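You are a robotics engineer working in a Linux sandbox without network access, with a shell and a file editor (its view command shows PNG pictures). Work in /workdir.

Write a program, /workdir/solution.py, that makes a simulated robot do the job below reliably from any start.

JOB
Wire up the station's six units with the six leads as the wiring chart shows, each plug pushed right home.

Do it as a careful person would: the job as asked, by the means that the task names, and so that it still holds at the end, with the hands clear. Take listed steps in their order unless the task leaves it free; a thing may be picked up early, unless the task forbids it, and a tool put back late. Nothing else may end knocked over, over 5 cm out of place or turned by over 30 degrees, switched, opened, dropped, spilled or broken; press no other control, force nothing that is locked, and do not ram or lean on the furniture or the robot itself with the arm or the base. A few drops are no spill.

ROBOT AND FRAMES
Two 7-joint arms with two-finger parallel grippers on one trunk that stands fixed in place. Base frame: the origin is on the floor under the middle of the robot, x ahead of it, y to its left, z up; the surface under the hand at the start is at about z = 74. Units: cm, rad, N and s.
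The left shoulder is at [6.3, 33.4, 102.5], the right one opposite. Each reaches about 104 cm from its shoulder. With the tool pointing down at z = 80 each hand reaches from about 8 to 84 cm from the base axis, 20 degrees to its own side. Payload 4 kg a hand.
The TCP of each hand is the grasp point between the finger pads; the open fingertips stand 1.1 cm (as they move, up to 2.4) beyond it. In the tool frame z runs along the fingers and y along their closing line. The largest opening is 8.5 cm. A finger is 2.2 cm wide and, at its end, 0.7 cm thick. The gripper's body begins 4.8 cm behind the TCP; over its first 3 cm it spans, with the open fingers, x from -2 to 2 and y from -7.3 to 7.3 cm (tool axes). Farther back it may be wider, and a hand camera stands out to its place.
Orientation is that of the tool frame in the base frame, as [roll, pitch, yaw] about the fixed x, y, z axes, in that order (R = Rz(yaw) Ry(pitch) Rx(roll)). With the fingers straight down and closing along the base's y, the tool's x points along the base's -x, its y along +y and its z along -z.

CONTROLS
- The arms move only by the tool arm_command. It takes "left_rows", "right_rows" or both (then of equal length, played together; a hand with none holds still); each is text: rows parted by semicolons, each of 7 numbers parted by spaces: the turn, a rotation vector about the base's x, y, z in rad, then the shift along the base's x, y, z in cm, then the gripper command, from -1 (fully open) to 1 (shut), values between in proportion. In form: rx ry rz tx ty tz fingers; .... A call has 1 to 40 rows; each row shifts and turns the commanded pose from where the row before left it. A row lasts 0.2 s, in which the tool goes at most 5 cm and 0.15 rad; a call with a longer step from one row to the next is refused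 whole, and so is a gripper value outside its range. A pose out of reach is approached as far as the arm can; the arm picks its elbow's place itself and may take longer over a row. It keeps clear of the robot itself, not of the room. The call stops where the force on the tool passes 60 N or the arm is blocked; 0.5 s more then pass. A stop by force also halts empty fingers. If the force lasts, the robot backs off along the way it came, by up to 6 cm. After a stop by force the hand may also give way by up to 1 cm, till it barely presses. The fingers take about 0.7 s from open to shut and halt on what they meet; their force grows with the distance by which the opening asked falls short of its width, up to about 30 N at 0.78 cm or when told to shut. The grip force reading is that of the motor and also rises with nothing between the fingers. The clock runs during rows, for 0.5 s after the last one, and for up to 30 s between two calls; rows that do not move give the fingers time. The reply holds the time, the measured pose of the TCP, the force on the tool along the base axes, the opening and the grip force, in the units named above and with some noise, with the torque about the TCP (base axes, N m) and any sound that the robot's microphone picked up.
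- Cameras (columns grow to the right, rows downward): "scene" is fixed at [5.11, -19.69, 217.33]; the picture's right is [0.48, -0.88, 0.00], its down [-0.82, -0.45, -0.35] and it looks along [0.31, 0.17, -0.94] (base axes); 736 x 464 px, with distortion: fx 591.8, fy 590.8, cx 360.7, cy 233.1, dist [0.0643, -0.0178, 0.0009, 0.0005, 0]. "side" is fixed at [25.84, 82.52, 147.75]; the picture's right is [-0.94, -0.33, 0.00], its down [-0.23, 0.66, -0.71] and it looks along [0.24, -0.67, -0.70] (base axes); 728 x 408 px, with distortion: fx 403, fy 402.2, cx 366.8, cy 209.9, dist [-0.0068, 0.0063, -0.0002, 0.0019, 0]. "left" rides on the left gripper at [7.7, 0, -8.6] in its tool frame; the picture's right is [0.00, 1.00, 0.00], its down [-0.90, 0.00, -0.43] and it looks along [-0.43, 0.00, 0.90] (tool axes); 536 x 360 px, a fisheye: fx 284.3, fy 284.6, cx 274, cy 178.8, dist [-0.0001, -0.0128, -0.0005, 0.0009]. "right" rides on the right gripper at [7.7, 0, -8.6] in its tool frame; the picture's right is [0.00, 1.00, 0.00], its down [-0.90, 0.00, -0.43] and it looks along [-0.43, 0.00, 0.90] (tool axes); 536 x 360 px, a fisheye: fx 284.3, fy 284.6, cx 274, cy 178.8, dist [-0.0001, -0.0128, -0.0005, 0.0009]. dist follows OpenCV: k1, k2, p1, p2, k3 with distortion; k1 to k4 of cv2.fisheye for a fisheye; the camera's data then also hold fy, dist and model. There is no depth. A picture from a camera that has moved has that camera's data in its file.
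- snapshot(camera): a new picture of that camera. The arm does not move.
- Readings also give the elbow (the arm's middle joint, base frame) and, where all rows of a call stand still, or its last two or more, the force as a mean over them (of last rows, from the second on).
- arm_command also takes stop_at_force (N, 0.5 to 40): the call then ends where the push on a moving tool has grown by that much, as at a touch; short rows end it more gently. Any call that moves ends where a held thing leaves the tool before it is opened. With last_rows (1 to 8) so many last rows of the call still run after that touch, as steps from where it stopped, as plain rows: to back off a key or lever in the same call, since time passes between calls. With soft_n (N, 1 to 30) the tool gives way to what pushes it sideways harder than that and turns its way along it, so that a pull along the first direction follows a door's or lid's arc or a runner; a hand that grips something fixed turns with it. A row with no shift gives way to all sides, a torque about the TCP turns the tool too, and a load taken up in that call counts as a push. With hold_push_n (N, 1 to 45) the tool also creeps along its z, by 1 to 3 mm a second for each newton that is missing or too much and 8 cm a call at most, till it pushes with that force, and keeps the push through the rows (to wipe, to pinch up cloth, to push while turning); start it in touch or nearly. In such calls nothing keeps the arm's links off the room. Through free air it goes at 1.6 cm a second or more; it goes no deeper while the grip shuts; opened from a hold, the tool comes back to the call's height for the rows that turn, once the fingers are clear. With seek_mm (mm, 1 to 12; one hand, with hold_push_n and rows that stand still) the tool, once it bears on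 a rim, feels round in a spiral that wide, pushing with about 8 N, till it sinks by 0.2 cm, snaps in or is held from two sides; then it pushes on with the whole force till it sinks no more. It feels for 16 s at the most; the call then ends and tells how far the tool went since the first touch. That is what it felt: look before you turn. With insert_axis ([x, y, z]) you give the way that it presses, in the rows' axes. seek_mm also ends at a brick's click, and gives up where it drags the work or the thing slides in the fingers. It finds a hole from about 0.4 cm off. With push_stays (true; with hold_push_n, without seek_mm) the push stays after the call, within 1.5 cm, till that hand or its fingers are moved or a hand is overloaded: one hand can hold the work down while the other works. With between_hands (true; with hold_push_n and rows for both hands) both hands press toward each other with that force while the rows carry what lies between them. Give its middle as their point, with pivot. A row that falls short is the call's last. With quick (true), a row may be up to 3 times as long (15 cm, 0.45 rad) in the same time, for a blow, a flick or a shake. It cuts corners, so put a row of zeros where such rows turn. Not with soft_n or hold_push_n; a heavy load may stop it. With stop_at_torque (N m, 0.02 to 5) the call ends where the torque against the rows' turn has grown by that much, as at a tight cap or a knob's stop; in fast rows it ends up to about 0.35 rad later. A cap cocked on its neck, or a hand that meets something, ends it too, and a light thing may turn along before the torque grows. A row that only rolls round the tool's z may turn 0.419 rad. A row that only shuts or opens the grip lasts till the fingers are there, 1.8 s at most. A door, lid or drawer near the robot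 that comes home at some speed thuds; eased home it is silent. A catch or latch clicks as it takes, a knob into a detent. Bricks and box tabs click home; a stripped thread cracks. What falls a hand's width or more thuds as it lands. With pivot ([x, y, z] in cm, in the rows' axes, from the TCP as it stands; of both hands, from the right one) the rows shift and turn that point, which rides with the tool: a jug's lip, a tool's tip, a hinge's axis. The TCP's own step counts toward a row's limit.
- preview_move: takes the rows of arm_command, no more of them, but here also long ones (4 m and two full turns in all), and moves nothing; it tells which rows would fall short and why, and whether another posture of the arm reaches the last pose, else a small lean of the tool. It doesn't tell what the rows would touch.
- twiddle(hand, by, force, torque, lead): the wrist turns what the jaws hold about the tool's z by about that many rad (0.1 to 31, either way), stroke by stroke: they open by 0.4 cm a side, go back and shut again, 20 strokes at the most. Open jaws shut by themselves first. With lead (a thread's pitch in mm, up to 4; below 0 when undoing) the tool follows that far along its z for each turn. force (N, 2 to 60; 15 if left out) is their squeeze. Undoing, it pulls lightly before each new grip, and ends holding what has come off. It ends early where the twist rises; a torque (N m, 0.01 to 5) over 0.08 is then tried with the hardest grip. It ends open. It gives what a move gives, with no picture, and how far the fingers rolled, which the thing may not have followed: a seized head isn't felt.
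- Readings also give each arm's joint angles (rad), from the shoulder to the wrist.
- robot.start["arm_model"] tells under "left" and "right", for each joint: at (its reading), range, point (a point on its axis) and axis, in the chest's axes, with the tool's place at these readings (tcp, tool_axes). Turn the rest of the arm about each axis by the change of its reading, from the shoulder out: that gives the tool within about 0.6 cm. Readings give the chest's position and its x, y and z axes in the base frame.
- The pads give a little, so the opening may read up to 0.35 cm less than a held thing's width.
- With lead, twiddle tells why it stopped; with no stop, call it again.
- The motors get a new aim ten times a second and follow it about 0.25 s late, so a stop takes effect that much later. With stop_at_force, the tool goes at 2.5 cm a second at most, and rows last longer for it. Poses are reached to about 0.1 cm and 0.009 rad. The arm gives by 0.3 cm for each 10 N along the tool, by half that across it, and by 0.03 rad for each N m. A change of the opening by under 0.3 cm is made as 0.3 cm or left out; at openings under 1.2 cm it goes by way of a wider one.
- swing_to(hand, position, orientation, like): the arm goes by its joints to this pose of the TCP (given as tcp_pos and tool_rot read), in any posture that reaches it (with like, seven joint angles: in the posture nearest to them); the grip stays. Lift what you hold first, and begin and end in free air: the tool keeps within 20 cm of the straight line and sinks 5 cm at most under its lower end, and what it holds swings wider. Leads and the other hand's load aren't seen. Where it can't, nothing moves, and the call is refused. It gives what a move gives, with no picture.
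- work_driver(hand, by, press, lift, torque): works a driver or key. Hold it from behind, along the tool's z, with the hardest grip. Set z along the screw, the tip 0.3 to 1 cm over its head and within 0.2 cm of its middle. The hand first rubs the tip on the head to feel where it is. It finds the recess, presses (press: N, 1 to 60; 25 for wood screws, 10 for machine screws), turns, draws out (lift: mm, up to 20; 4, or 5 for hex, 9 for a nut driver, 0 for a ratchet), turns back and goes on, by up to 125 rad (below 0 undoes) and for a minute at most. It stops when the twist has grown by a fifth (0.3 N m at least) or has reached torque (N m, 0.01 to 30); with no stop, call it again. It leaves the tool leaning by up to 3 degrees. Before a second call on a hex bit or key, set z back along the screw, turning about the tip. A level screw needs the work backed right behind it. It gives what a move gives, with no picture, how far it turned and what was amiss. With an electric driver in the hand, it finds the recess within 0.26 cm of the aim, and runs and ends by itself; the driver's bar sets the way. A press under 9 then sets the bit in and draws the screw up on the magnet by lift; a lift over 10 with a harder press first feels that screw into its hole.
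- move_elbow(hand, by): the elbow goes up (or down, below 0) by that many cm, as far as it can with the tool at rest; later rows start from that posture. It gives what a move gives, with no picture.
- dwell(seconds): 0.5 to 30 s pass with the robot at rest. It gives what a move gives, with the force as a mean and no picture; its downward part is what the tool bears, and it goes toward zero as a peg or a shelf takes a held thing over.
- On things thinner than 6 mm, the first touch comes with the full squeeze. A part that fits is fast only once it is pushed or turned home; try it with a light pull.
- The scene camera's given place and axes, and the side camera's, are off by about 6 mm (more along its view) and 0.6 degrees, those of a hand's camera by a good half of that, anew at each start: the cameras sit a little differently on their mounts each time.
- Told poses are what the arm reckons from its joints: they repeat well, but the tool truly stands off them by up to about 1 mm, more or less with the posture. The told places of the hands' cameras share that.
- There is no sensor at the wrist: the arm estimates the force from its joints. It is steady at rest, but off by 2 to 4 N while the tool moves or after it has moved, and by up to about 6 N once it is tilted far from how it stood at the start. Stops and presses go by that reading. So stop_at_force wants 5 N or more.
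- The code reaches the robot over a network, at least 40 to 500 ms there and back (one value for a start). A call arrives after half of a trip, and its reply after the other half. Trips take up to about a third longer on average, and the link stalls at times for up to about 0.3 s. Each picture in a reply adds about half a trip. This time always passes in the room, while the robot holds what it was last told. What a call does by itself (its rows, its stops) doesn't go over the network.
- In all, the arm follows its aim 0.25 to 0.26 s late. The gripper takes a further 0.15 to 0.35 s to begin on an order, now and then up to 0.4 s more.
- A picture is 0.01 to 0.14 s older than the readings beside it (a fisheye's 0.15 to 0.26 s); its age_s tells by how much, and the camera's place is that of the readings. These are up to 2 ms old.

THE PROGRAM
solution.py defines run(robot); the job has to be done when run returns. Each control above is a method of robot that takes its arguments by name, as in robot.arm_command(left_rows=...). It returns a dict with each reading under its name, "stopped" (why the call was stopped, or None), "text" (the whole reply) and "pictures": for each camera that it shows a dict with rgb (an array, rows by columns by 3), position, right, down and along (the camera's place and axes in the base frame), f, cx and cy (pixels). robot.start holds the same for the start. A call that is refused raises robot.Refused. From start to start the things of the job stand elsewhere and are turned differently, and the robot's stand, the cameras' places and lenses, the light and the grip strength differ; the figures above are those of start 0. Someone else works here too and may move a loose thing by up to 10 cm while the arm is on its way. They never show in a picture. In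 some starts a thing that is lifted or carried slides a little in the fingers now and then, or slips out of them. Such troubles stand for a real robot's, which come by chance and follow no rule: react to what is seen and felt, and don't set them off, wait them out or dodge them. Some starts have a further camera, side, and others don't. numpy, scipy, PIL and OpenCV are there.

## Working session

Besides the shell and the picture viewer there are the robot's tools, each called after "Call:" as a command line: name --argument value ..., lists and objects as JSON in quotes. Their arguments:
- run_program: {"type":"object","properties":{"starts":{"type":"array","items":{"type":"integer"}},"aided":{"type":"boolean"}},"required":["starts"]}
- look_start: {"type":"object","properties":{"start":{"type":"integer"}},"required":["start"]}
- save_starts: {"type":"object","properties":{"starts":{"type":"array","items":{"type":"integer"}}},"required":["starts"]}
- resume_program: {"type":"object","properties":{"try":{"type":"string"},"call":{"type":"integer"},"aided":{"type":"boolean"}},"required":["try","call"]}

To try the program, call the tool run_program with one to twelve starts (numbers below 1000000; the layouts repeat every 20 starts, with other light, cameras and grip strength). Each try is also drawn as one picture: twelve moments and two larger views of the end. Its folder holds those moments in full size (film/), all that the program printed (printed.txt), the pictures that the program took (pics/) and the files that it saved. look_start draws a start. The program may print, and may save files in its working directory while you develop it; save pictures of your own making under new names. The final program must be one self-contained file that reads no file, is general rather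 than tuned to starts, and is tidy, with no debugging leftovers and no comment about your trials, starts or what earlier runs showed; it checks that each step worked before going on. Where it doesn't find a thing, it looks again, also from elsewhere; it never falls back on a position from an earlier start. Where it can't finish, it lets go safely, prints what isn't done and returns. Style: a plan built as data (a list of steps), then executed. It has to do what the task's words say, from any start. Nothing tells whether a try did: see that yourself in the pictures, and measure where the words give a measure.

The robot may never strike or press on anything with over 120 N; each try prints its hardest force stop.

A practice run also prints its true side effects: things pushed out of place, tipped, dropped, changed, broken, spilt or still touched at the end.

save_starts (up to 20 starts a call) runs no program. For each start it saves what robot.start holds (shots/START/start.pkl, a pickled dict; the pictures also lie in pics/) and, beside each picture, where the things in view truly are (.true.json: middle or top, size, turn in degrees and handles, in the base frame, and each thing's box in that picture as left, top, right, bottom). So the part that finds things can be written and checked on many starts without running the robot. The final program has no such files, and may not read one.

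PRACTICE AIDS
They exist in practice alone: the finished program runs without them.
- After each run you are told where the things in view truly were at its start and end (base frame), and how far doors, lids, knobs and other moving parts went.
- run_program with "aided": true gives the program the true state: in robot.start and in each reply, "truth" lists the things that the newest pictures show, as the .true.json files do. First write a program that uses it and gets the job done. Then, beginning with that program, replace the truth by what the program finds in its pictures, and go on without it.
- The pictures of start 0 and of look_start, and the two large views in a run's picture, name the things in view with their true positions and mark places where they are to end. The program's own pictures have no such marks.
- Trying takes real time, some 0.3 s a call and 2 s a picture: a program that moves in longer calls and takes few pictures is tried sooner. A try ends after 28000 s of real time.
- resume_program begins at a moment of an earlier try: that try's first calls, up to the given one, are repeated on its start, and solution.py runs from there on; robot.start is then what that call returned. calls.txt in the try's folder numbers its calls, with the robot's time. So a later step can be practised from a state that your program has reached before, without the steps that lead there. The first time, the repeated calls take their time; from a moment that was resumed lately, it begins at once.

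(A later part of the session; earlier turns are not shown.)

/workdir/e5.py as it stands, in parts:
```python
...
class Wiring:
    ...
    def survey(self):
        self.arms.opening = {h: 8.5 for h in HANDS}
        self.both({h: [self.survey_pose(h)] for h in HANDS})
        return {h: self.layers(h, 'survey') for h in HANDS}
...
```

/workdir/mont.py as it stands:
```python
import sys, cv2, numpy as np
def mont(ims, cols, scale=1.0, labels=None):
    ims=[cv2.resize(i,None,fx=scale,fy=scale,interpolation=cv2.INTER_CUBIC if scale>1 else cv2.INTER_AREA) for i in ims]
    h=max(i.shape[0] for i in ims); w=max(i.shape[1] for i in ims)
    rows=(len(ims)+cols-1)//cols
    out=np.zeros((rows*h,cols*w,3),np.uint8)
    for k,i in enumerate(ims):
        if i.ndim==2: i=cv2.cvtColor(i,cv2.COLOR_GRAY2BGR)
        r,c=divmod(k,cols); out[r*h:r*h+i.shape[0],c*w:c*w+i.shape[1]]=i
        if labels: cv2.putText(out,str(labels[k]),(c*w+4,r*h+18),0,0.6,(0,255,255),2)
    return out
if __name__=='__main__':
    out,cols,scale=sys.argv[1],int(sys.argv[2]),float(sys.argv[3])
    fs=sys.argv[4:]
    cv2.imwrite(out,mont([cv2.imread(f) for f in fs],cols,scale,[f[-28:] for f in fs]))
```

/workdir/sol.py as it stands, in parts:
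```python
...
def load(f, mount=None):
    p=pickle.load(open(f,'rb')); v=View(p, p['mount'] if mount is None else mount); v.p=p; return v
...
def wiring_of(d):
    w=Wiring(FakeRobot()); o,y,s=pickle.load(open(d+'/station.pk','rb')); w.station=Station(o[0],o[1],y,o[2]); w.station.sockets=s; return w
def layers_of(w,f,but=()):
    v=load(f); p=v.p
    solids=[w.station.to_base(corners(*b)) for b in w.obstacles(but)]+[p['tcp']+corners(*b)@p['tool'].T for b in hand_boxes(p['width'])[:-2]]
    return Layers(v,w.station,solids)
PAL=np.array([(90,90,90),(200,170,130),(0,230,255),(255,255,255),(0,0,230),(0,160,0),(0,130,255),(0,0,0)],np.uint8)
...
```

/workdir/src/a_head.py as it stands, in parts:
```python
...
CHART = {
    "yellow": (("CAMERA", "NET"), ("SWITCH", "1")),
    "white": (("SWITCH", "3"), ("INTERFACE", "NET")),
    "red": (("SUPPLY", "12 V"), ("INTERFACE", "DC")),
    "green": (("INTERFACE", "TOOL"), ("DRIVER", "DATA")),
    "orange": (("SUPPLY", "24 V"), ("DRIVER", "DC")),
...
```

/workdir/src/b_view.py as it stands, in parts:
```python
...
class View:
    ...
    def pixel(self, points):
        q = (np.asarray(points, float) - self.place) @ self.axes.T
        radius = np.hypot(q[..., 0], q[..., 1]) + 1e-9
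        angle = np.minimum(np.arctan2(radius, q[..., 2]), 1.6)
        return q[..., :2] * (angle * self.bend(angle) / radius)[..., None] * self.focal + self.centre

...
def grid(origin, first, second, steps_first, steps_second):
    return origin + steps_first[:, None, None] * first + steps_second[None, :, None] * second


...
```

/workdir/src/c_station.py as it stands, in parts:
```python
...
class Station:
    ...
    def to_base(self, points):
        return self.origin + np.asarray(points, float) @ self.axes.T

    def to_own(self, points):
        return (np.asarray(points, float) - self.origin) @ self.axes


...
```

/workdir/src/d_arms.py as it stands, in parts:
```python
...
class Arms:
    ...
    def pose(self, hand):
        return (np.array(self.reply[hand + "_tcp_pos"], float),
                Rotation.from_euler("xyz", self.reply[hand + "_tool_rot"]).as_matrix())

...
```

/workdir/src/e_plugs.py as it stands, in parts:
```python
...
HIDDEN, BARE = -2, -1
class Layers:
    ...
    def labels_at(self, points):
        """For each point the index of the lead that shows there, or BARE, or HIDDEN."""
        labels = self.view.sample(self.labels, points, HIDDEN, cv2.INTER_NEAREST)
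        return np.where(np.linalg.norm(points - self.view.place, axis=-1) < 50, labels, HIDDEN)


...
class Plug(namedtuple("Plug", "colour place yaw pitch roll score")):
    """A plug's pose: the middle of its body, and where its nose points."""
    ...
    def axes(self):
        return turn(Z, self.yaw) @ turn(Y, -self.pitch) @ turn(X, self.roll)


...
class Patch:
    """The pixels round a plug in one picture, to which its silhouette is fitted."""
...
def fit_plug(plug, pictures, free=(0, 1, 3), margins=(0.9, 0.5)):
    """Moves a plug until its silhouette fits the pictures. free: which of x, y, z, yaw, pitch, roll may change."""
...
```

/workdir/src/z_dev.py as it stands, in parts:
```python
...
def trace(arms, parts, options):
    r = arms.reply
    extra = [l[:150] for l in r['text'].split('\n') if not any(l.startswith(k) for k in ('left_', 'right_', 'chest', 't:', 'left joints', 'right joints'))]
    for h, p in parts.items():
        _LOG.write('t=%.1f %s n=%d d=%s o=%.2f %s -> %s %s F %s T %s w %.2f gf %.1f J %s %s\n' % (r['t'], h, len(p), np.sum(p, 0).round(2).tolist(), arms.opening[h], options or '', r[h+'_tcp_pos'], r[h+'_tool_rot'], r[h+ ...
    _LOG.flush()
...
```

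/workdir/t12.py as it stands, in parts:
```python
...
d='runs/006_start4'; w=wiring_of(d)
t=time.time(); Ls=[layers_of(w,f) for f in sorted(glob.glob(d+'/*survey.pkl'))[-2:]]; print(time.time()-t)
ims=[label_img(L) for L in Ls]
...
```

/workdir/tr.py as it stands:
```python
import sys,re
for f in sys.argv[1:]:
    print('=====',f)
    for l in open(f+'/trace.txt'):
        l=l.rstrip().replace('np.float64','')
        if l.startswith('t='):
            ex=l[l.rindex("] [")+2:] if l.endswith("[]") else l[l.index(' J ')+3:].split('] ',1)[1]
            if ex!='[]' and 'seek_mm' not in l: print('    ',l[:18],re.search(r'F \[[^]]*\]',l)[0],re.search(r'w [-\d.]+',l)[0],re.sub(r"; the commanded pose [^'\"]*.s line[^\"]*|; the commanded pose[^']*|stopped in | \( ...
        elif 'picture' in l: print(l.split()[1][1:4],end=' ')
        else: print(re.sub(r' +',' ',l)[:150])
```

```bash
cd /workdir && python3 tr.py runs/007_start13 | cut -c1-140 | grep -v "held err\|down \[\| held$\|seek True" | sed 's/ err \[.*tilt/ tilt/' | head -150 | tail -128
```

```text
037 038  fit 0.84 0.84 tilt 90 size [1.7, 1.1, 4.9]
 body right ('DRIVER', 'DATA') cost 0.70 lean 0.0 open 3.1
039  width 1.71
041  seated ('DRIVER', 'DATA') 0.95 [0.14 0.04 0. ] tilt 89 size [1.7, 1.1, 4.9]
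042 043 044 045 ## green [([-0.1, -1.2], (-2.3), 0.77)]
046  SETBACK the plug is not where it was
047 048 ## green [([-0.1, -1.3], (-2.32), 0.77)]
049  SETBACK the plug is not where it was
050 051 052 053 ## green [([0.3, -1.6], (2.46), 0.66)]
054  SETBACK the plug is not where it was
055 056 ## green [([0.2, -1.7], (2.4), 0.65)]
057  SETBACK the plug is not where it was
058 059 ## green [([-0.3, -0.0], (2.63), 0.72), ([-0.5, 4.9], (-2.48), 0.7)]
060 061  fit 0.02 0.38 tilt 89 size [1.7, 1.1, 4.9]
 cord right cost 1.83 open 1.6 [-5.1 1.7 2.4] yaw 0.21
062  width 0.28
     t=271.2 right n=20 F [0.0, -0.6, 1.6] w 0.28 ['heard: pop', 'stops so far: 1, the hardest at 60 N', 'row 6: the force on the tool passe
 SETBACK the lead caught or slipped
     t=272.1 right n=2  F [-1.6, -2.2, 1.5] w 0.28 ['stops so far: 1, the hardest at 60 N']
     t=273.3 right n=1  F [0.9, -2.5, -0.2] w 1.27 ['stops so far: 1, the hardest at 60 N']
     t=274.6 right n=4  F [0.1, -2.6, -1.1] w 1.27 ['stops so far: 1, the hardest at 60 N']
     t=275.8 right n=3  F [0.0, -1.2, -1.9] w 1.27 ['stops so far: 1, the hardest at 60 N']
     t=278.5 left n=10  F [-0.3, -0.2, 1.1] w 8.53 ['heard: thud', 'stops so far: 1, the hardest at 60 N']
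     t=278.5 right n=10 F [-2.1, -3.9, 1.0] w 8.53 ['heard: thud', 'stops so far: 1, the hardest at 60 N']
063 064 ## green [([-3.2, -1.6], (0.14), 0.8)]
     t=281.6 left n=10  F [-1.1, 0.9, 0.8] w 8.53 ['stops so far: 1, the hardest at 60 N']
     t=281.6 right n=10 F [-1.4, -1.9, -1.4] w 8.53 ['stops so far: 1, the hardest at 60 N']
065      t=283.1 left n=4 d F [-0.7, 0.8, 0.5] w 8.53 ['stops so far: 1, the hardest at 60 N']
     t=283.1 right n=4  F [-0.8, -0.8, -2.9] w 8.53 ['stops so far: 1, the hardest at 60 N']
066  fit 0.83 0.85 tilt 88 size [1.7, 1.1, 4.9]
 cord right cost 1.40 open 1.6 [-7. -2.6 2.4] yaw 0.21
     t=284.9 right n=3  F [-0.1, -0.6, -2.1] w 1.61 ['stops so far: 1, the hardest at 60 N']
     t=286.5 right n=5  F [0.0, -1.9, -1.3] w 1.61 ['stops so far: 1, the hardest at 60 N']
     t=289.3 right n=11 F [0.5, -0.7, 2.6] w 1.61 ['stops so far: 1, the hardest at 60 N']
     t=290.6 right n=1  F [1.0, 0.5, 1.8] w 0.28 ['stops so far: 1, the hardest at 60 N']
067  width 0.28
     t=294.5 right n=16 F [-0.2, -1.7, -1.8] w 0.28 ['stops so far: 1, the hardest at 60 N']
 spot [-9. -8.7 0.5] yaw 1.49 room 3.9
     t=301.8 right n=18 F [-1.5, -0.9, -1.4] w 0.28 ['stops so far: 1, the hardest at 60 N']
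068      t=305.6 right n=16 F [1.2, -0.7, -2.4] w 0.28 ['stops so far: 1, the hardest at 60 N']
     t=306.6 right n=1  F [1.0, -1.2, -1.9] w 1.55 ['stops so far: 1, the hardest at 60 N']
     t=307.7 right n=3  F [0.9, -1.6, -1.3] w 1.61 ['stops so far: 1, the hardest at 60 N']
     t=309.1 right n=3  F [2.3, -0.8, -0.9] w 1.55 ['stops so far: 1, the hardest at 60 N']
     t=312.4 left n=14  F [-0.7, -0.1, 0.3] w 8.53 ['stops so far: 1, the hardest at 60 N']
     t=312.4 right n=14 F [0.3, -0.3, -0.1] w 8.53 ['stops so far: 1, the hardest at 60 N']
069 070 ## green [([-6.4, -7.0], (0.09), 0.81)]
     t=315.5 left n=10  F [-0.4, -0.5, -0.1] w 8.53 ['stops so far: 1, the hardest at 60 N']
     t=315.5 right n=10 F [1.3, -2.3, -0.5] w 8.53 ['stops so far: 1, the hardest at 60 N']
071      t=317.0 left n=4 d F [-0.2, -0.2, -0.3] w 8.53 ['stops so far: 1, the hardest at 60 N']
     t=317.0 right n=4  F [0.6, -0.4, 0.8] w 8.53 ['stops so far: 1, the hardest at 60 N']
072  fit 0.83 0.85 tilt 89 size [1.7, 1.1, 4.9]
 body right ('INTERFACE', 'TOOL') cost 0.02 lean 0.0 open 3.1
     t=319.4 right n=3  F [1.1, -2.9, -0.5] w 3.13 ['stops so far: 1, the hardest at 60 N']
     t=321.7 right n=5  F [1.4, -1.0, 0.1] w 3.13 ['stops so far: 1, the hardest at 60 N']
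     t=322.6 right n=2  F [-0.1, -0.3, 0.3] w 3.13 ['stops so far: 1, the hardest at 60 N']
     t=325.2 right n=10 F [0.7, -1.2, 0.7] w 3.13 ['stops so far: 1, the hardest at 60 N']
     t=326.5 right n=1  F [0.7, -1.3, 0.8] w 1.67 ['stops so far: 1, the hardest at 60 N']
073  width 1.67
     t=336.6 right n=25 F [-1.1, -0.9, 0.9] w 1.67 ['stops so far: 1, the hardest at 60 N']
     t=338.0 right n=4  F [-1.2, -2.0, -1.2] w 1.67 ['stops so far: 1, the hardest at 60 N']
     t=343.9 right n=1  F [0.5, -0.6, -1.9] w 2.67 ['stops so far: 1, the hardest at 60 N']
     t=345.3 right n=4  F [0.4, -2.7, -1.4] w 2.67 ['stops so far: 1, the hardest at 60 N']
     t=346.2 right n=2  F [-0.2, 0.1, 1.8] w 2.67 ['stops so far: 1, the hardest at 60 N']
     t=350.3 left n=17  F [-1.5, -0.9, -0.9] w 8.53 ['stops so far: 1, the hardest at 60 N']
     t=350.3 right n=17 F [0.0, -0.1, -1.0] w 8.53 ['stops so far: 1, the hardest at 60 N']
075  seated ('INTERFACE', 'TOOL') 0.00 [0. 0. 0.] tilt 88 size [1.7, 1.1, 4.9]
     t=352.9 left n=9 d F [-0.5, 0.0, 0.2] w 8.53 ['stops so far: 1, the hardest at 60 N']
     t=352.9 right n=9  F [0.2, 0.4, 0.6] w 8.53 ['stops so far: 1, the hardest at 60 N']
076 077 ## green [([0.0, -0.8], (2.46), 0.64)]
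     t=355.9 left n=10  F [-1.0, -0.6, -0.1] w 8.53 ['stops so far: 1, the hardest at 60 N']
     t=355.9 right n=10 F [-0.2, -2.7, 0.7] w 8.53 ['stops so far: 1, the hardest at 60 N']
078  SETBACK the plug is not where it was
     t=359.0 left n=11  F [-1.8, 0.5, 0.1] w 8.53 ['stops so far: 1, the hardest at 60 N']
     t=359.0 right n=11 F [0.3, -1.6, -1.3] w 8.53 ['stops so far: 1, the hardest at 60 N']
079 080 ## green [([-0.1, -1.4], (-2.34), 0.75)]
     t=362.4 left n=11  F [-0.3, -0.4, 0.6] w 8.53 ['stops so far: 1, the hardest at 60 N']
     t=362.4 right n=11 F [0.2, -0.8, -1.4] w 8.53 ['stops so far: 1, the hardest at 60 N']
081  SETBACK the plug is not where it was
     t=365.7 left n=12  F [-1.6, 1.2, 0.2] w 8.53 ['stops so far: 1, the hardest at 60 N']
     t=365.7 right n=12 F [0.6, 0.1, 0.4] w 8.53 ['stops so far: 1, the hardest at 60 N']
082 083      t=367.9 left n=6 d F [-0.1, -1.2, -0.1] w 8.53 ['stops so far: 1, the hardest at 60 N']
     t=367.9 right n=6  F [-0.8, -1.4, 0.6] w 8.53 ['stops so far: 1, the hardest at 60 N']
084 085 ## green [([0.3, -1.6], (2.44), 0.66)]
     t=371.4 left n=11  F [-0.9, -0.5, 0.5] w 8.53 ['stops so far: 1, the hardest at 60 N']
     t=371.4 right n=11 F [-2.4, -2.8, 0.7] w 8.53 ['stops so far: 1, the hardest at 60 N']
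086  SETBACK the plug is not where it was
     t=374.3 left n=11  F [-0.9, 0.8, 0.2] w 8.53 ['stops so far: 1, the hardest at 60 N']
     t=374.3 right n=11 F [-0.2, -0.9, -1.0] w 8.53 ['stops so far: 1, the hardest at 60 N']
087 088 ## green [([0.3, -1.8], (2.39), 0.7)]
     t=377.6 left n=10  F [-0.8, 0.5, -0.8] w 8.53 ['stops so far: 1, the hardest at 60 N']
     t=377.6 right n=10 F [0.5, -0.7, 0.8] w 8.53 ['stops so far: 1, the hardest at 60 N']
089  SETBACK the plug is not where it was
     t=380.8 left n=12  F [-0.6, 0.6, 1.5] w 8.53 ['stops so far: 1, the hardest at 60 N']
     t=380.8 right n=12 F [1.3, -0.1, -1.3] w 8.53 ['stops so far: 1, the hardest at 60 N']
090 091 ## green [([-0.2, -0.2], (2.6), 0.72), ([-0.5, 5.0], (-2.54), 0.7)]
     t=384.3 left n=12  F [-0.9, -0.2, -0.2] w 8.53 ['stops so far: 1, the hardest at 60 N']
     t=384.3 right n=12 F [-1.2, -1.9, -1.3] w 8.53 ['stops so far: 1, the hardest at 60 N']
092  SETBACK the plug is not where it was
     t=387.2 left n=10  F [-0.7, 0.6, 1.0] w 8.53 ['stops so far: 1, the hardest at 60 N']
     t=387.2 right n=10 F [0.2, -0.3, -0.8] w 8.53 ['stops so far: 1, the hardest at 60 N']
093 094 ## green [([0.1, -0.9], (2.5), 0.6)]
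     t=390.4 left n=10  F [0.1, 0.2, 0.7] w 8.53 ['stops so far: 1, the hardest at 60 N']
     t=390.4 right n=10 F [-0.8, -0.9, 0.2] w 8.53 ['stops so far: 1, the hardest at 60 N']
095  SETBACK the plug is not where it was
     t=393.4 left n=11  F [-0.6, 1.3, 0.7] w 8.53 ['stops so far: 1, the hardest at 60 N']
     t=393.4 right n=11 F [-0.6, -0.8, -1.0] w 8.53 ['stops so far: 1, the hardest at 60 N']
096 097 ## green [([-0.2, -1.4], (-2.32), 0.77)]
     t=396.9 left n=11  F [-0.6, 0.2, 0.2] w 8.53 ['stops so far: 1, the hardest at 60 N']
     t=396.9 right n=11 F [-0.2, -1.6, -1.4] w 8.53 ['stops so far: 1, the hardest at 60 N']
098  SETBACK the plug is not where it was
     t=399.6 left n=10  F [-1.7, -0.1, 0.1] w 8.53 ['stops so far: 1, the hardest at 60 N']
     t=399.6 right n=10 F [0.1, 0.2, -1.6] w 8.53 ['stops so far: 1, the hardest at 60 N']
099 100 ## white [([-15.7, 35.1], (1.67), 0.84), ([-12.1, 2.3], (-1.43), 0.87)]
     t=402.9 left n=9 d F [-1.3, -0.7, 0.5] w 8.53 ['stops so far: 1, the hardest at 60 N']
     t=402.9 right n=9  F [0.2, -1.9, -2.1] w 8.53 ['stops so far: 1, the hardest at 60 N']
101      t=404.6 left n=4 d F [-0.5, 0.6, -0.8] w 8.53 ['stops so far: 1, the hardest at 60 N']
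     t=404.6 right n=4  F [-0.4, -1.7, -2.2] w 8.53 ['stops so far: 1, the hardest at 60 N']
102  fit 0.84 0.85 tilt 90 size [1.5, 1.4, 5.1]
 body left ('INTERFACE', 'NET') cost 0.00 lean 0.0 open 2.9
     t=408.1 left n=12  F [-0.2, -0.3, 0.0] w 2.91 ['stops so far: 1, the hardest at 60 N']
     t=409.6 left n=5 d F [-0.3, 1.0, 0.7] w 2.91 ['stops so far: 1, the hardest at 60 N']
     t=410.6 left n=2 d F [-1.2, 0.9, 0.4] w 2.91 ['stops so far: 1, the hardest at 60 N']
     t=413.2 left n=10  F [0.0, -0.9, 0.6] w 2.91 ['stops so far: 1, the hardest at 60 N']
     t=414.3 left n=1 d F [-0.2, -1.0, 1.0] w 1.52 ['stops so far: 1, the hardest at 60 N']
103  width 1.52
     t=423.6 left n=26  F [-1.0, 0.4, -1.1] w 1.52 ['stops so far: 1, the hardest at 60 N']
     t=425.1 left n=4 d F [-1.7, -0.5, 0.1] w 1.52 ['stops so far: 1, the hardest at 60 N']
     t=429.8 left n=1 d F [-2.6, -0.2, -0.2] w 2.48 ['stops so far: 1, the hardest at 60 N']Traceback (most recent call last):
  File "/workdir/tr.py", line 8, in <module>
    if ex!='[]' and 'seek_mm' not in l: print('    ',l[:18],re.search(r'F \[[^]]*\]',l)[0],re.search(r'w [-\d.]+',l)[0],re.sub(r"; the commanded pose [^'\"]*.s line[^\"]*|; the commanded pose[^']*|stopped in | \(\w+ hand\)|on the tool changed by as much as was asked","",ex)[:140])
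                                        ~~~~~^^^^^^^^^^^^^^^^^^^^^^^^^^^^^^^^^^^^^^^^^^^^^^^^^^^^^^^^^^^^^^^^^^^^^^^^^^^^^^^^^^^^^^^^^^^^^^^^^^^^^^^^^^^^^^^^^^^^^^^^^^^^^^^^^^^^^^^^^^^^^^^^^^^^^^^^^^^^^^^^^^^^^^^^^^^^^^^^^^^^^^^^^^^^^^^^^^^^^^^^^^^^^^^^^^^^^^^^^^^^^^^^^^^^^^^^^^^^
BrokenPipeError: [Errno 32] Broken pipe
```

```bash
cd /workdir
cat > tr.py <<'E'
import sys,re,signal
signal.signal(signal.SIGPIPE, signal.SIG_DFL)
for f in sys.argv[1:]:
    print('=====',f)
    for l in open(f+'/trace.txt'):
        l=l.rstrip().replace('np.float64','')
        if l.startswith('t='):
            ex=l[l.index(' J ')+3:].split('] ',1)[1]
            ex=re.sub(r"'stops so far[^']*'(, )?","",ex)
            if ex not in ('[]',) and 'seek_mm' not in l: print('    ',l[:18],re.search(r'F \[[^]]*\]',l)[0],re.search(r'w [-\d.]+',l)[0],re.sub(r"; the commanded pose [^'\"]*.s line[^\"]*|; the commanded pose[^']*|stopped in | \(\w+ hand\)|on the tool changed by as much as was asked","",ex)[:110])
        elif 'picture' in l: print(l.split()[1][1:4],end=' ')
        else: print(re.sub(r' +',' ',l)[:150])
E
cat > t13.py <<'E'
exec(open('sol.py').read())
ims=[]
for d in ('007_start1','007_start4','007_start0'):
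    d='runs/'+d; w=wiring_of(d); fs=sorted(glob.glob(d+'/*survey.pkl'))
    if d.endswith('0'): fs=[f for f in fs if int(f.split('/p')[-1][:3])<113]
    pics=[layers_of(w,f) for f in fs[-2:]]
    pts=grid(w.station.to_base([0,0,0.3]),w.station.axes[:,0],w.station.axes[:,1],np.arange(-32,4,0.12),np.arange(-55,55,0.12))
    a,b=[L.labels_at(pts) for L in pics]; left=w.station.to_own(pts)[...,1]>0
    lab=np.where(left,np.where(a==HIDDEN,b,a),np.where(b==HIDDEN,a,b)).astype(int)
    im=PAL[lab+2][::-1,::-1].copy()
    for x in (-10,-20,-30): cv2.line(im,(0,int((4-x)/0.12)),(2000,int((4-x)/0.12)),(120,120,120),1)
    for y in range(-50,51,10): cv2.line(im,(int((55-y)/0.12),0),(int((55-y)/0.12),2000),(120,120,120),1); cv2.putText(im,str(y),(int((55-y)/0.12),12),0,0.4,(255,255,255))
    ims.append(im)
cv2.imwrite('v.png',np.vstack(ims))
E
python3 t13.py
```

```text
(no output)
```

View /workdir/v.png

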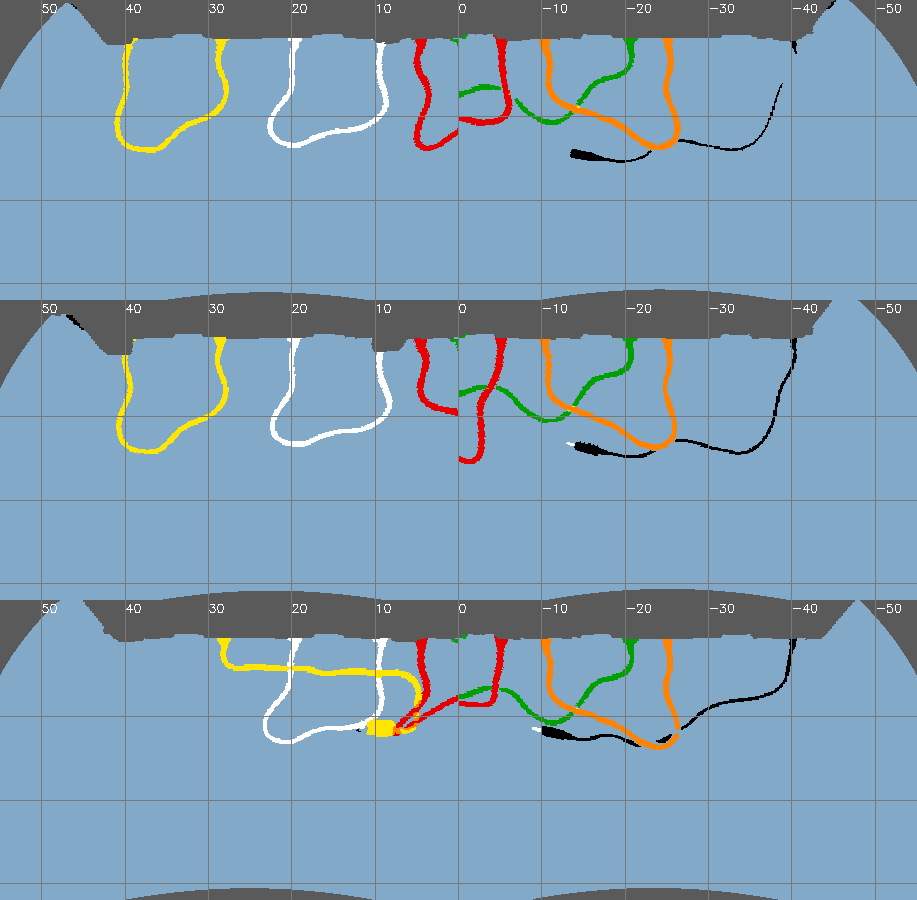

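```bash
cd /workdir && for s in 0 12 13; do python3 tr.py runs/007_start$s | sed 's/ err \[.*tilt/ tilt/' | grep -B7 -A1 -E "width (1\.9|2\.0|1\.4[0-3]|1\.3)" | grep -v "down\|held" | cut -c1-130| head -42; done
```

```text
 spot [-20. 18.8 0.7] yaw 4.28 room 3.6
179      t=1003.5 left n=8  F [-1.2, -0.5, 0.7] w 8.53 ['heard: thud']
     t=1003.5 right n=8 F [-0.3, 0.0, 1.9] w 8.53 ['heard: thud']
180 181 ## yellow [([-8.3, 22.0], (2.36), 0.9), ([-20.2, 19.9], (1.24), 0.84)]
182 183  fit 0.45 0.78 tilt 48 size [1.5, 1.4, 5.1]
 body left ('CAMERA', 'NET') cost 0.00 lean 0.0 open 2.9
184  width 1.97
 SETBACK the fingers hold something else than the plug's body
--
196  width 0.27
 spot [-22. 16.3 0.7] yaw 3.65 room 5.3
197 198 199 ## yellow [([-16.1, 15.2], (-0.86), 0.86), ([-5.8, 21.7], (2.57), 0.87)]
200 201  fit 0.84 0.85 tilt 90 size [1.5, 1.4, 5.1]
 body left ('CAMERA', 'NET') cost 0.00 lean 0.0 open 2.9
202  width 2.0
 SETBACK the fingers hold something else than the plug's body
203 204 ## yellow [([-16.0, 15.4], (-0.95), 0.87), ([-6.0, 21.3], (2.43), 0.8)]
205 206  fit 0.81 0.84 tilt 90 size [1.5, 1.4, 5.1]
 body left ('CAMERA', 'NET') cost 0.00 lean 0.0 open 2.9
207  width 2.0
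 SETBACK the fingers hold something else than the plug's body
--
303  spot [-13. 4. 0.7] yaw -1.76 room 3.6
304      t=1694.5 left n=16 F [-3.0, -1.7, 3.6] w 1.49 ["row 16: the force "]
 SETBACK the plug did not go in
305 306 ## white [([-12.7, 3.6], (-1.49), 0.81)]
307 308  fit 0.83 0.85 tilt 90 size [1.5, 1.4, 5.1]
 body left ('INTERFACE', 'NET') cost 0.00 lean 0.0 open 2.9
309  width 1.97
 SETBACK the fingers hold something else than the plug's body
336  width 0.59
 spot [-20. 14.6 0.7] yaw -2.00 room 9.5
337 338 339 ## white [([-19.3, 17.0], (-1.0), 0.85)]
340 341  fit 0.86 0.87 tilt 90 size [1.5, 1.4, 5.1]
 body left ('INTERFACE', 'NET') cost 0.00 lean 0.0 open 2.9
342  width 1.92
 SETBACK the fingers hold something else than the plug's body
```

```bash
cd /workdir && python3 - <<'E'
exec(open('sol.py').read())
ims=[];names=[]
for d,ns in (('007_start0',(200,201,202,205,207)),('007_start13',(307,308,309,340,342))):
    for n in ns:
        fs=glob.glob('runs/%s/p%03d_*.pkl'%(d,n))
        if not fs: continue
        v=load(fs[0]); 
        k=max(int(f[-6:-3]) for f in glob.glob('runs/%s/plug*.pk'%d) if int(f[-6:-3])<=n+1)
        pl=Plug(*pickle.load(open('runs/%s/plug%03d.pk'%(d,k),'rb'))[0])
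        c=v.pixel(pl.place).astype(int); im=np.pad(v.p['rgb'],((70,70),(70,70),(0,0)))[c[1]:c[1]+140,c[0]:c[0]+140]
        ims.append(im[::-1,::-1,::-1].copy()); names.append(fs[0].split('/')[-1][:-4])
cv2.imwrite('v.png',mont(ims,5,2.0,names))
E
```

```text
(no output)
```

View /workdir/v.png

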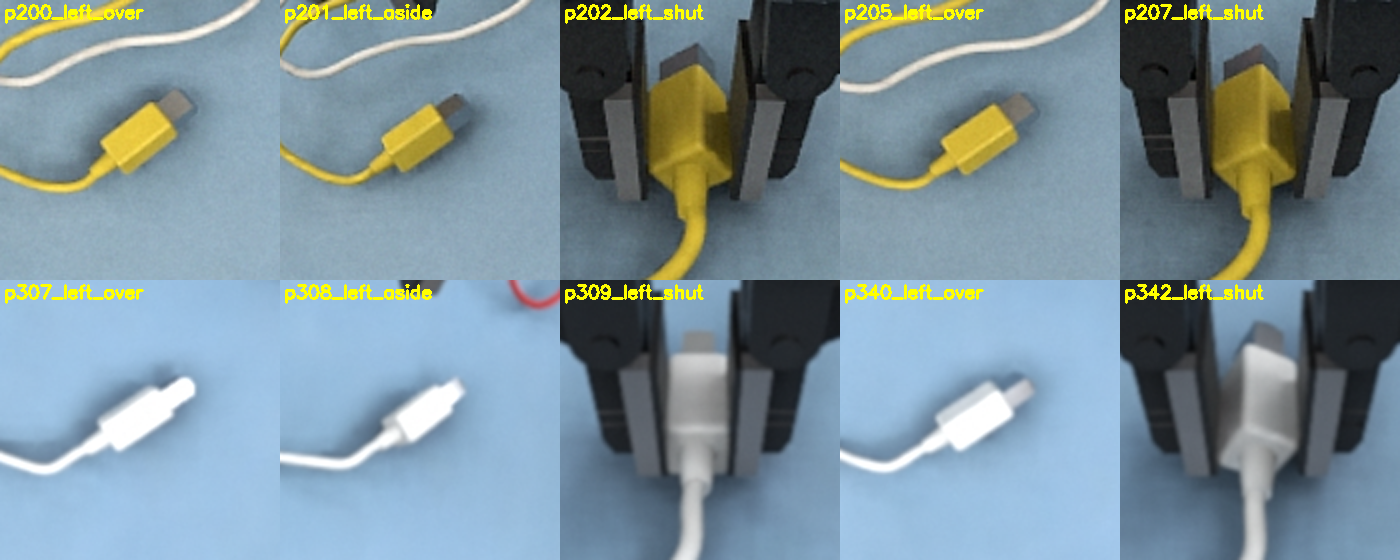

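```bash
cd /workdir && cat > t14.py <<'E'
exec(open('sol.py').read())
ims=[];names=[]
for d in ('007_start1','007_start4','007_start0','007_start12','007_start13'):
    d='runs/'+d; w=wiring_of(d); L=open(d+'/trace.txt').read().splitlines(); n=0
    for i,l in enumerate(L):
        if l.startswith('  seated') and 'STOP' in l and n<3:
            n+=1; f=d+'/'+L[i-1].split()[1]; lay=layers_of(w,f); out=[]
            for s in CHART['black']:
                home=Plug('black',w.station.sockets[s]-1.35*w.station.axes[:,0],w.station.yaw,0,0,0); p=fit_plug(home,[lay])
                out.append('%s %.2f sh %.2f %s'%(s[1],p.score,Patch(lay,home,0.9).share,(p.place-home.place).round(2)))
            print(f[5:],l[9:30],out)
            if n==1:
                c=lay.view.pixel(w.station.to_base([-3,-34,4])).astype(int); s=np.s_[max(c[1]-50,0):c[1]+50,max(c[0]-110,0):c[0]+110]
                ims+=[lay.view.p['rgb'][s][::-1,::-1,::-1].copy(),PAL[lay.labels.astype(int)+2][s][::-1,::-1].copy()]; names+=[d[9:],'']
cv2.imwrite('v.png',mont(ims,4,1.6,names))
E
python3 t14.py
```

```text
007_start1/p094_right_seated.pkl ('STOP LAMP', 'IN') 0 ['STOP 0.00 sh 0.48 [0. 0. 0.]', 'IN 0.58 sh 0.48 [ 0.15 -0.07  0.  ]']
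007_start1/p101_right_seated.pkl ('DRIVER', 'STOP') 0. ['STOP 0.51 sh 0.48 [ 0.19 -0.07  0.  ]', 'IN 0.69 sh 0.48 [ 0.45 -0.02  0.  ]']
007_start1/p112_right_seated.pkl ('DRIVER', 'STOP') 0. ['STOP 0.47 sh 0.48 [ 0.44 -0.11  0.  ]', 'IN 0.65 sh 0.49 [0.15 0.08 0.  ]']
007_start4/p099_right_seated.pkl ('STOP LAMP', 'IN') 0 ['STOP 0.00 sh 0.47 [0. 0. 0.]', 'IN 0.68 sh 0.48 [ 0.08 -0.01  0.  ]']
007_start4/p106_right_seated.pkl ('DRIVER', 'STOP') 0. ['STOP 0.59 sh 0.47 [ 0.1  -0.02  0.  ]', 'IN 0.73 sh 0.48 [ 0.1  -0.02  0.  ]']
007_start4/p117_right_seated.pkl ('DRIVER', 'STOP') 0. ['STOP 0.60 sh 0.47 [ 0.09 -0.02  0.  ]', 'IN 0.74 sh 0.48 [ 0.1  -0.02  0.  ]']
007_start0/p110_right_seated.pkl ('STOP LAMP', 'IN') 0 ['STOP 0.00 sh 0.48 [0. 0. 0.]', 'IN 0.65 sh 0.48 [ 0.13 -0.03  0.  ]']
007_start0/p141_right_seated.pkl ('DRIVER', 'STOP') 0. ['STOP 0.61 sh 0.49 [ 0.16 -0.01  0.  ]', 'IN 0.72 sh 0.49 [0.17 0.01 0.  ]']
007_start0/p152_right_seated.pkl ('DRIVER', 'STOP') 0. ['STOP 0.56 sh 0.49 [ 0.17 -0.06  0.  ]', 'IN 0.73 sh 0.49 [ 0.19 -0.03  0.  ]']
007_start12/p207_right_seated.pkl ('STOP LAMP', 'IN') 0 ['STOP 0.00 sh 0.47 [0. 0. 0.]', 'IN 0.59 sh 0.48 [ 0.05 -0.09  0.  ]']
007_start12/p214_right_seated.pkl ('DRIVER', 'STOP') 0. ['STOP 0.54 sh 0.47 [ 0.1  -0.05  0.  ]', 'IN 0.70 sh 0.48 [ 0.11 -0.02  0.  ]']
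007_start12/p224_right_seated.pkl ('DRIVER', 'STOP') 0. ['STOP 0.53 sh 0.47 [ 0.1  -0.09  0.  ]', 'IN 0.71 sh 0.48 [ 0.09 -0.01  0.  ]']
007_start13/p231_right_seated.pkl ('STOP LAMP', 'IN') 0 ['STOP 0.00 sh 0.48 [0. 0. 0.]', 'IN 0.70 sh 0.49 [0.18 0.01 0.  ]']
007_start13/p238_right_seated.pkl ('DRIVER', 'STOP') 0. ['STOP 0.57 sh 0.49 [ 0.18 -0.04  0.  ]', 'IN 0.72 sh 0.49 [ 0.16 -0.01  0.  ]']
007_start13/p247_right_seated.pkl ('DRIVER', 'STOP') 0. ['STOP 0.56 sh 0.49 [0.11 0.02 0.  ]', 'IN 0.72 sh 0.49 [0.14 0.06 0.  ]']
```

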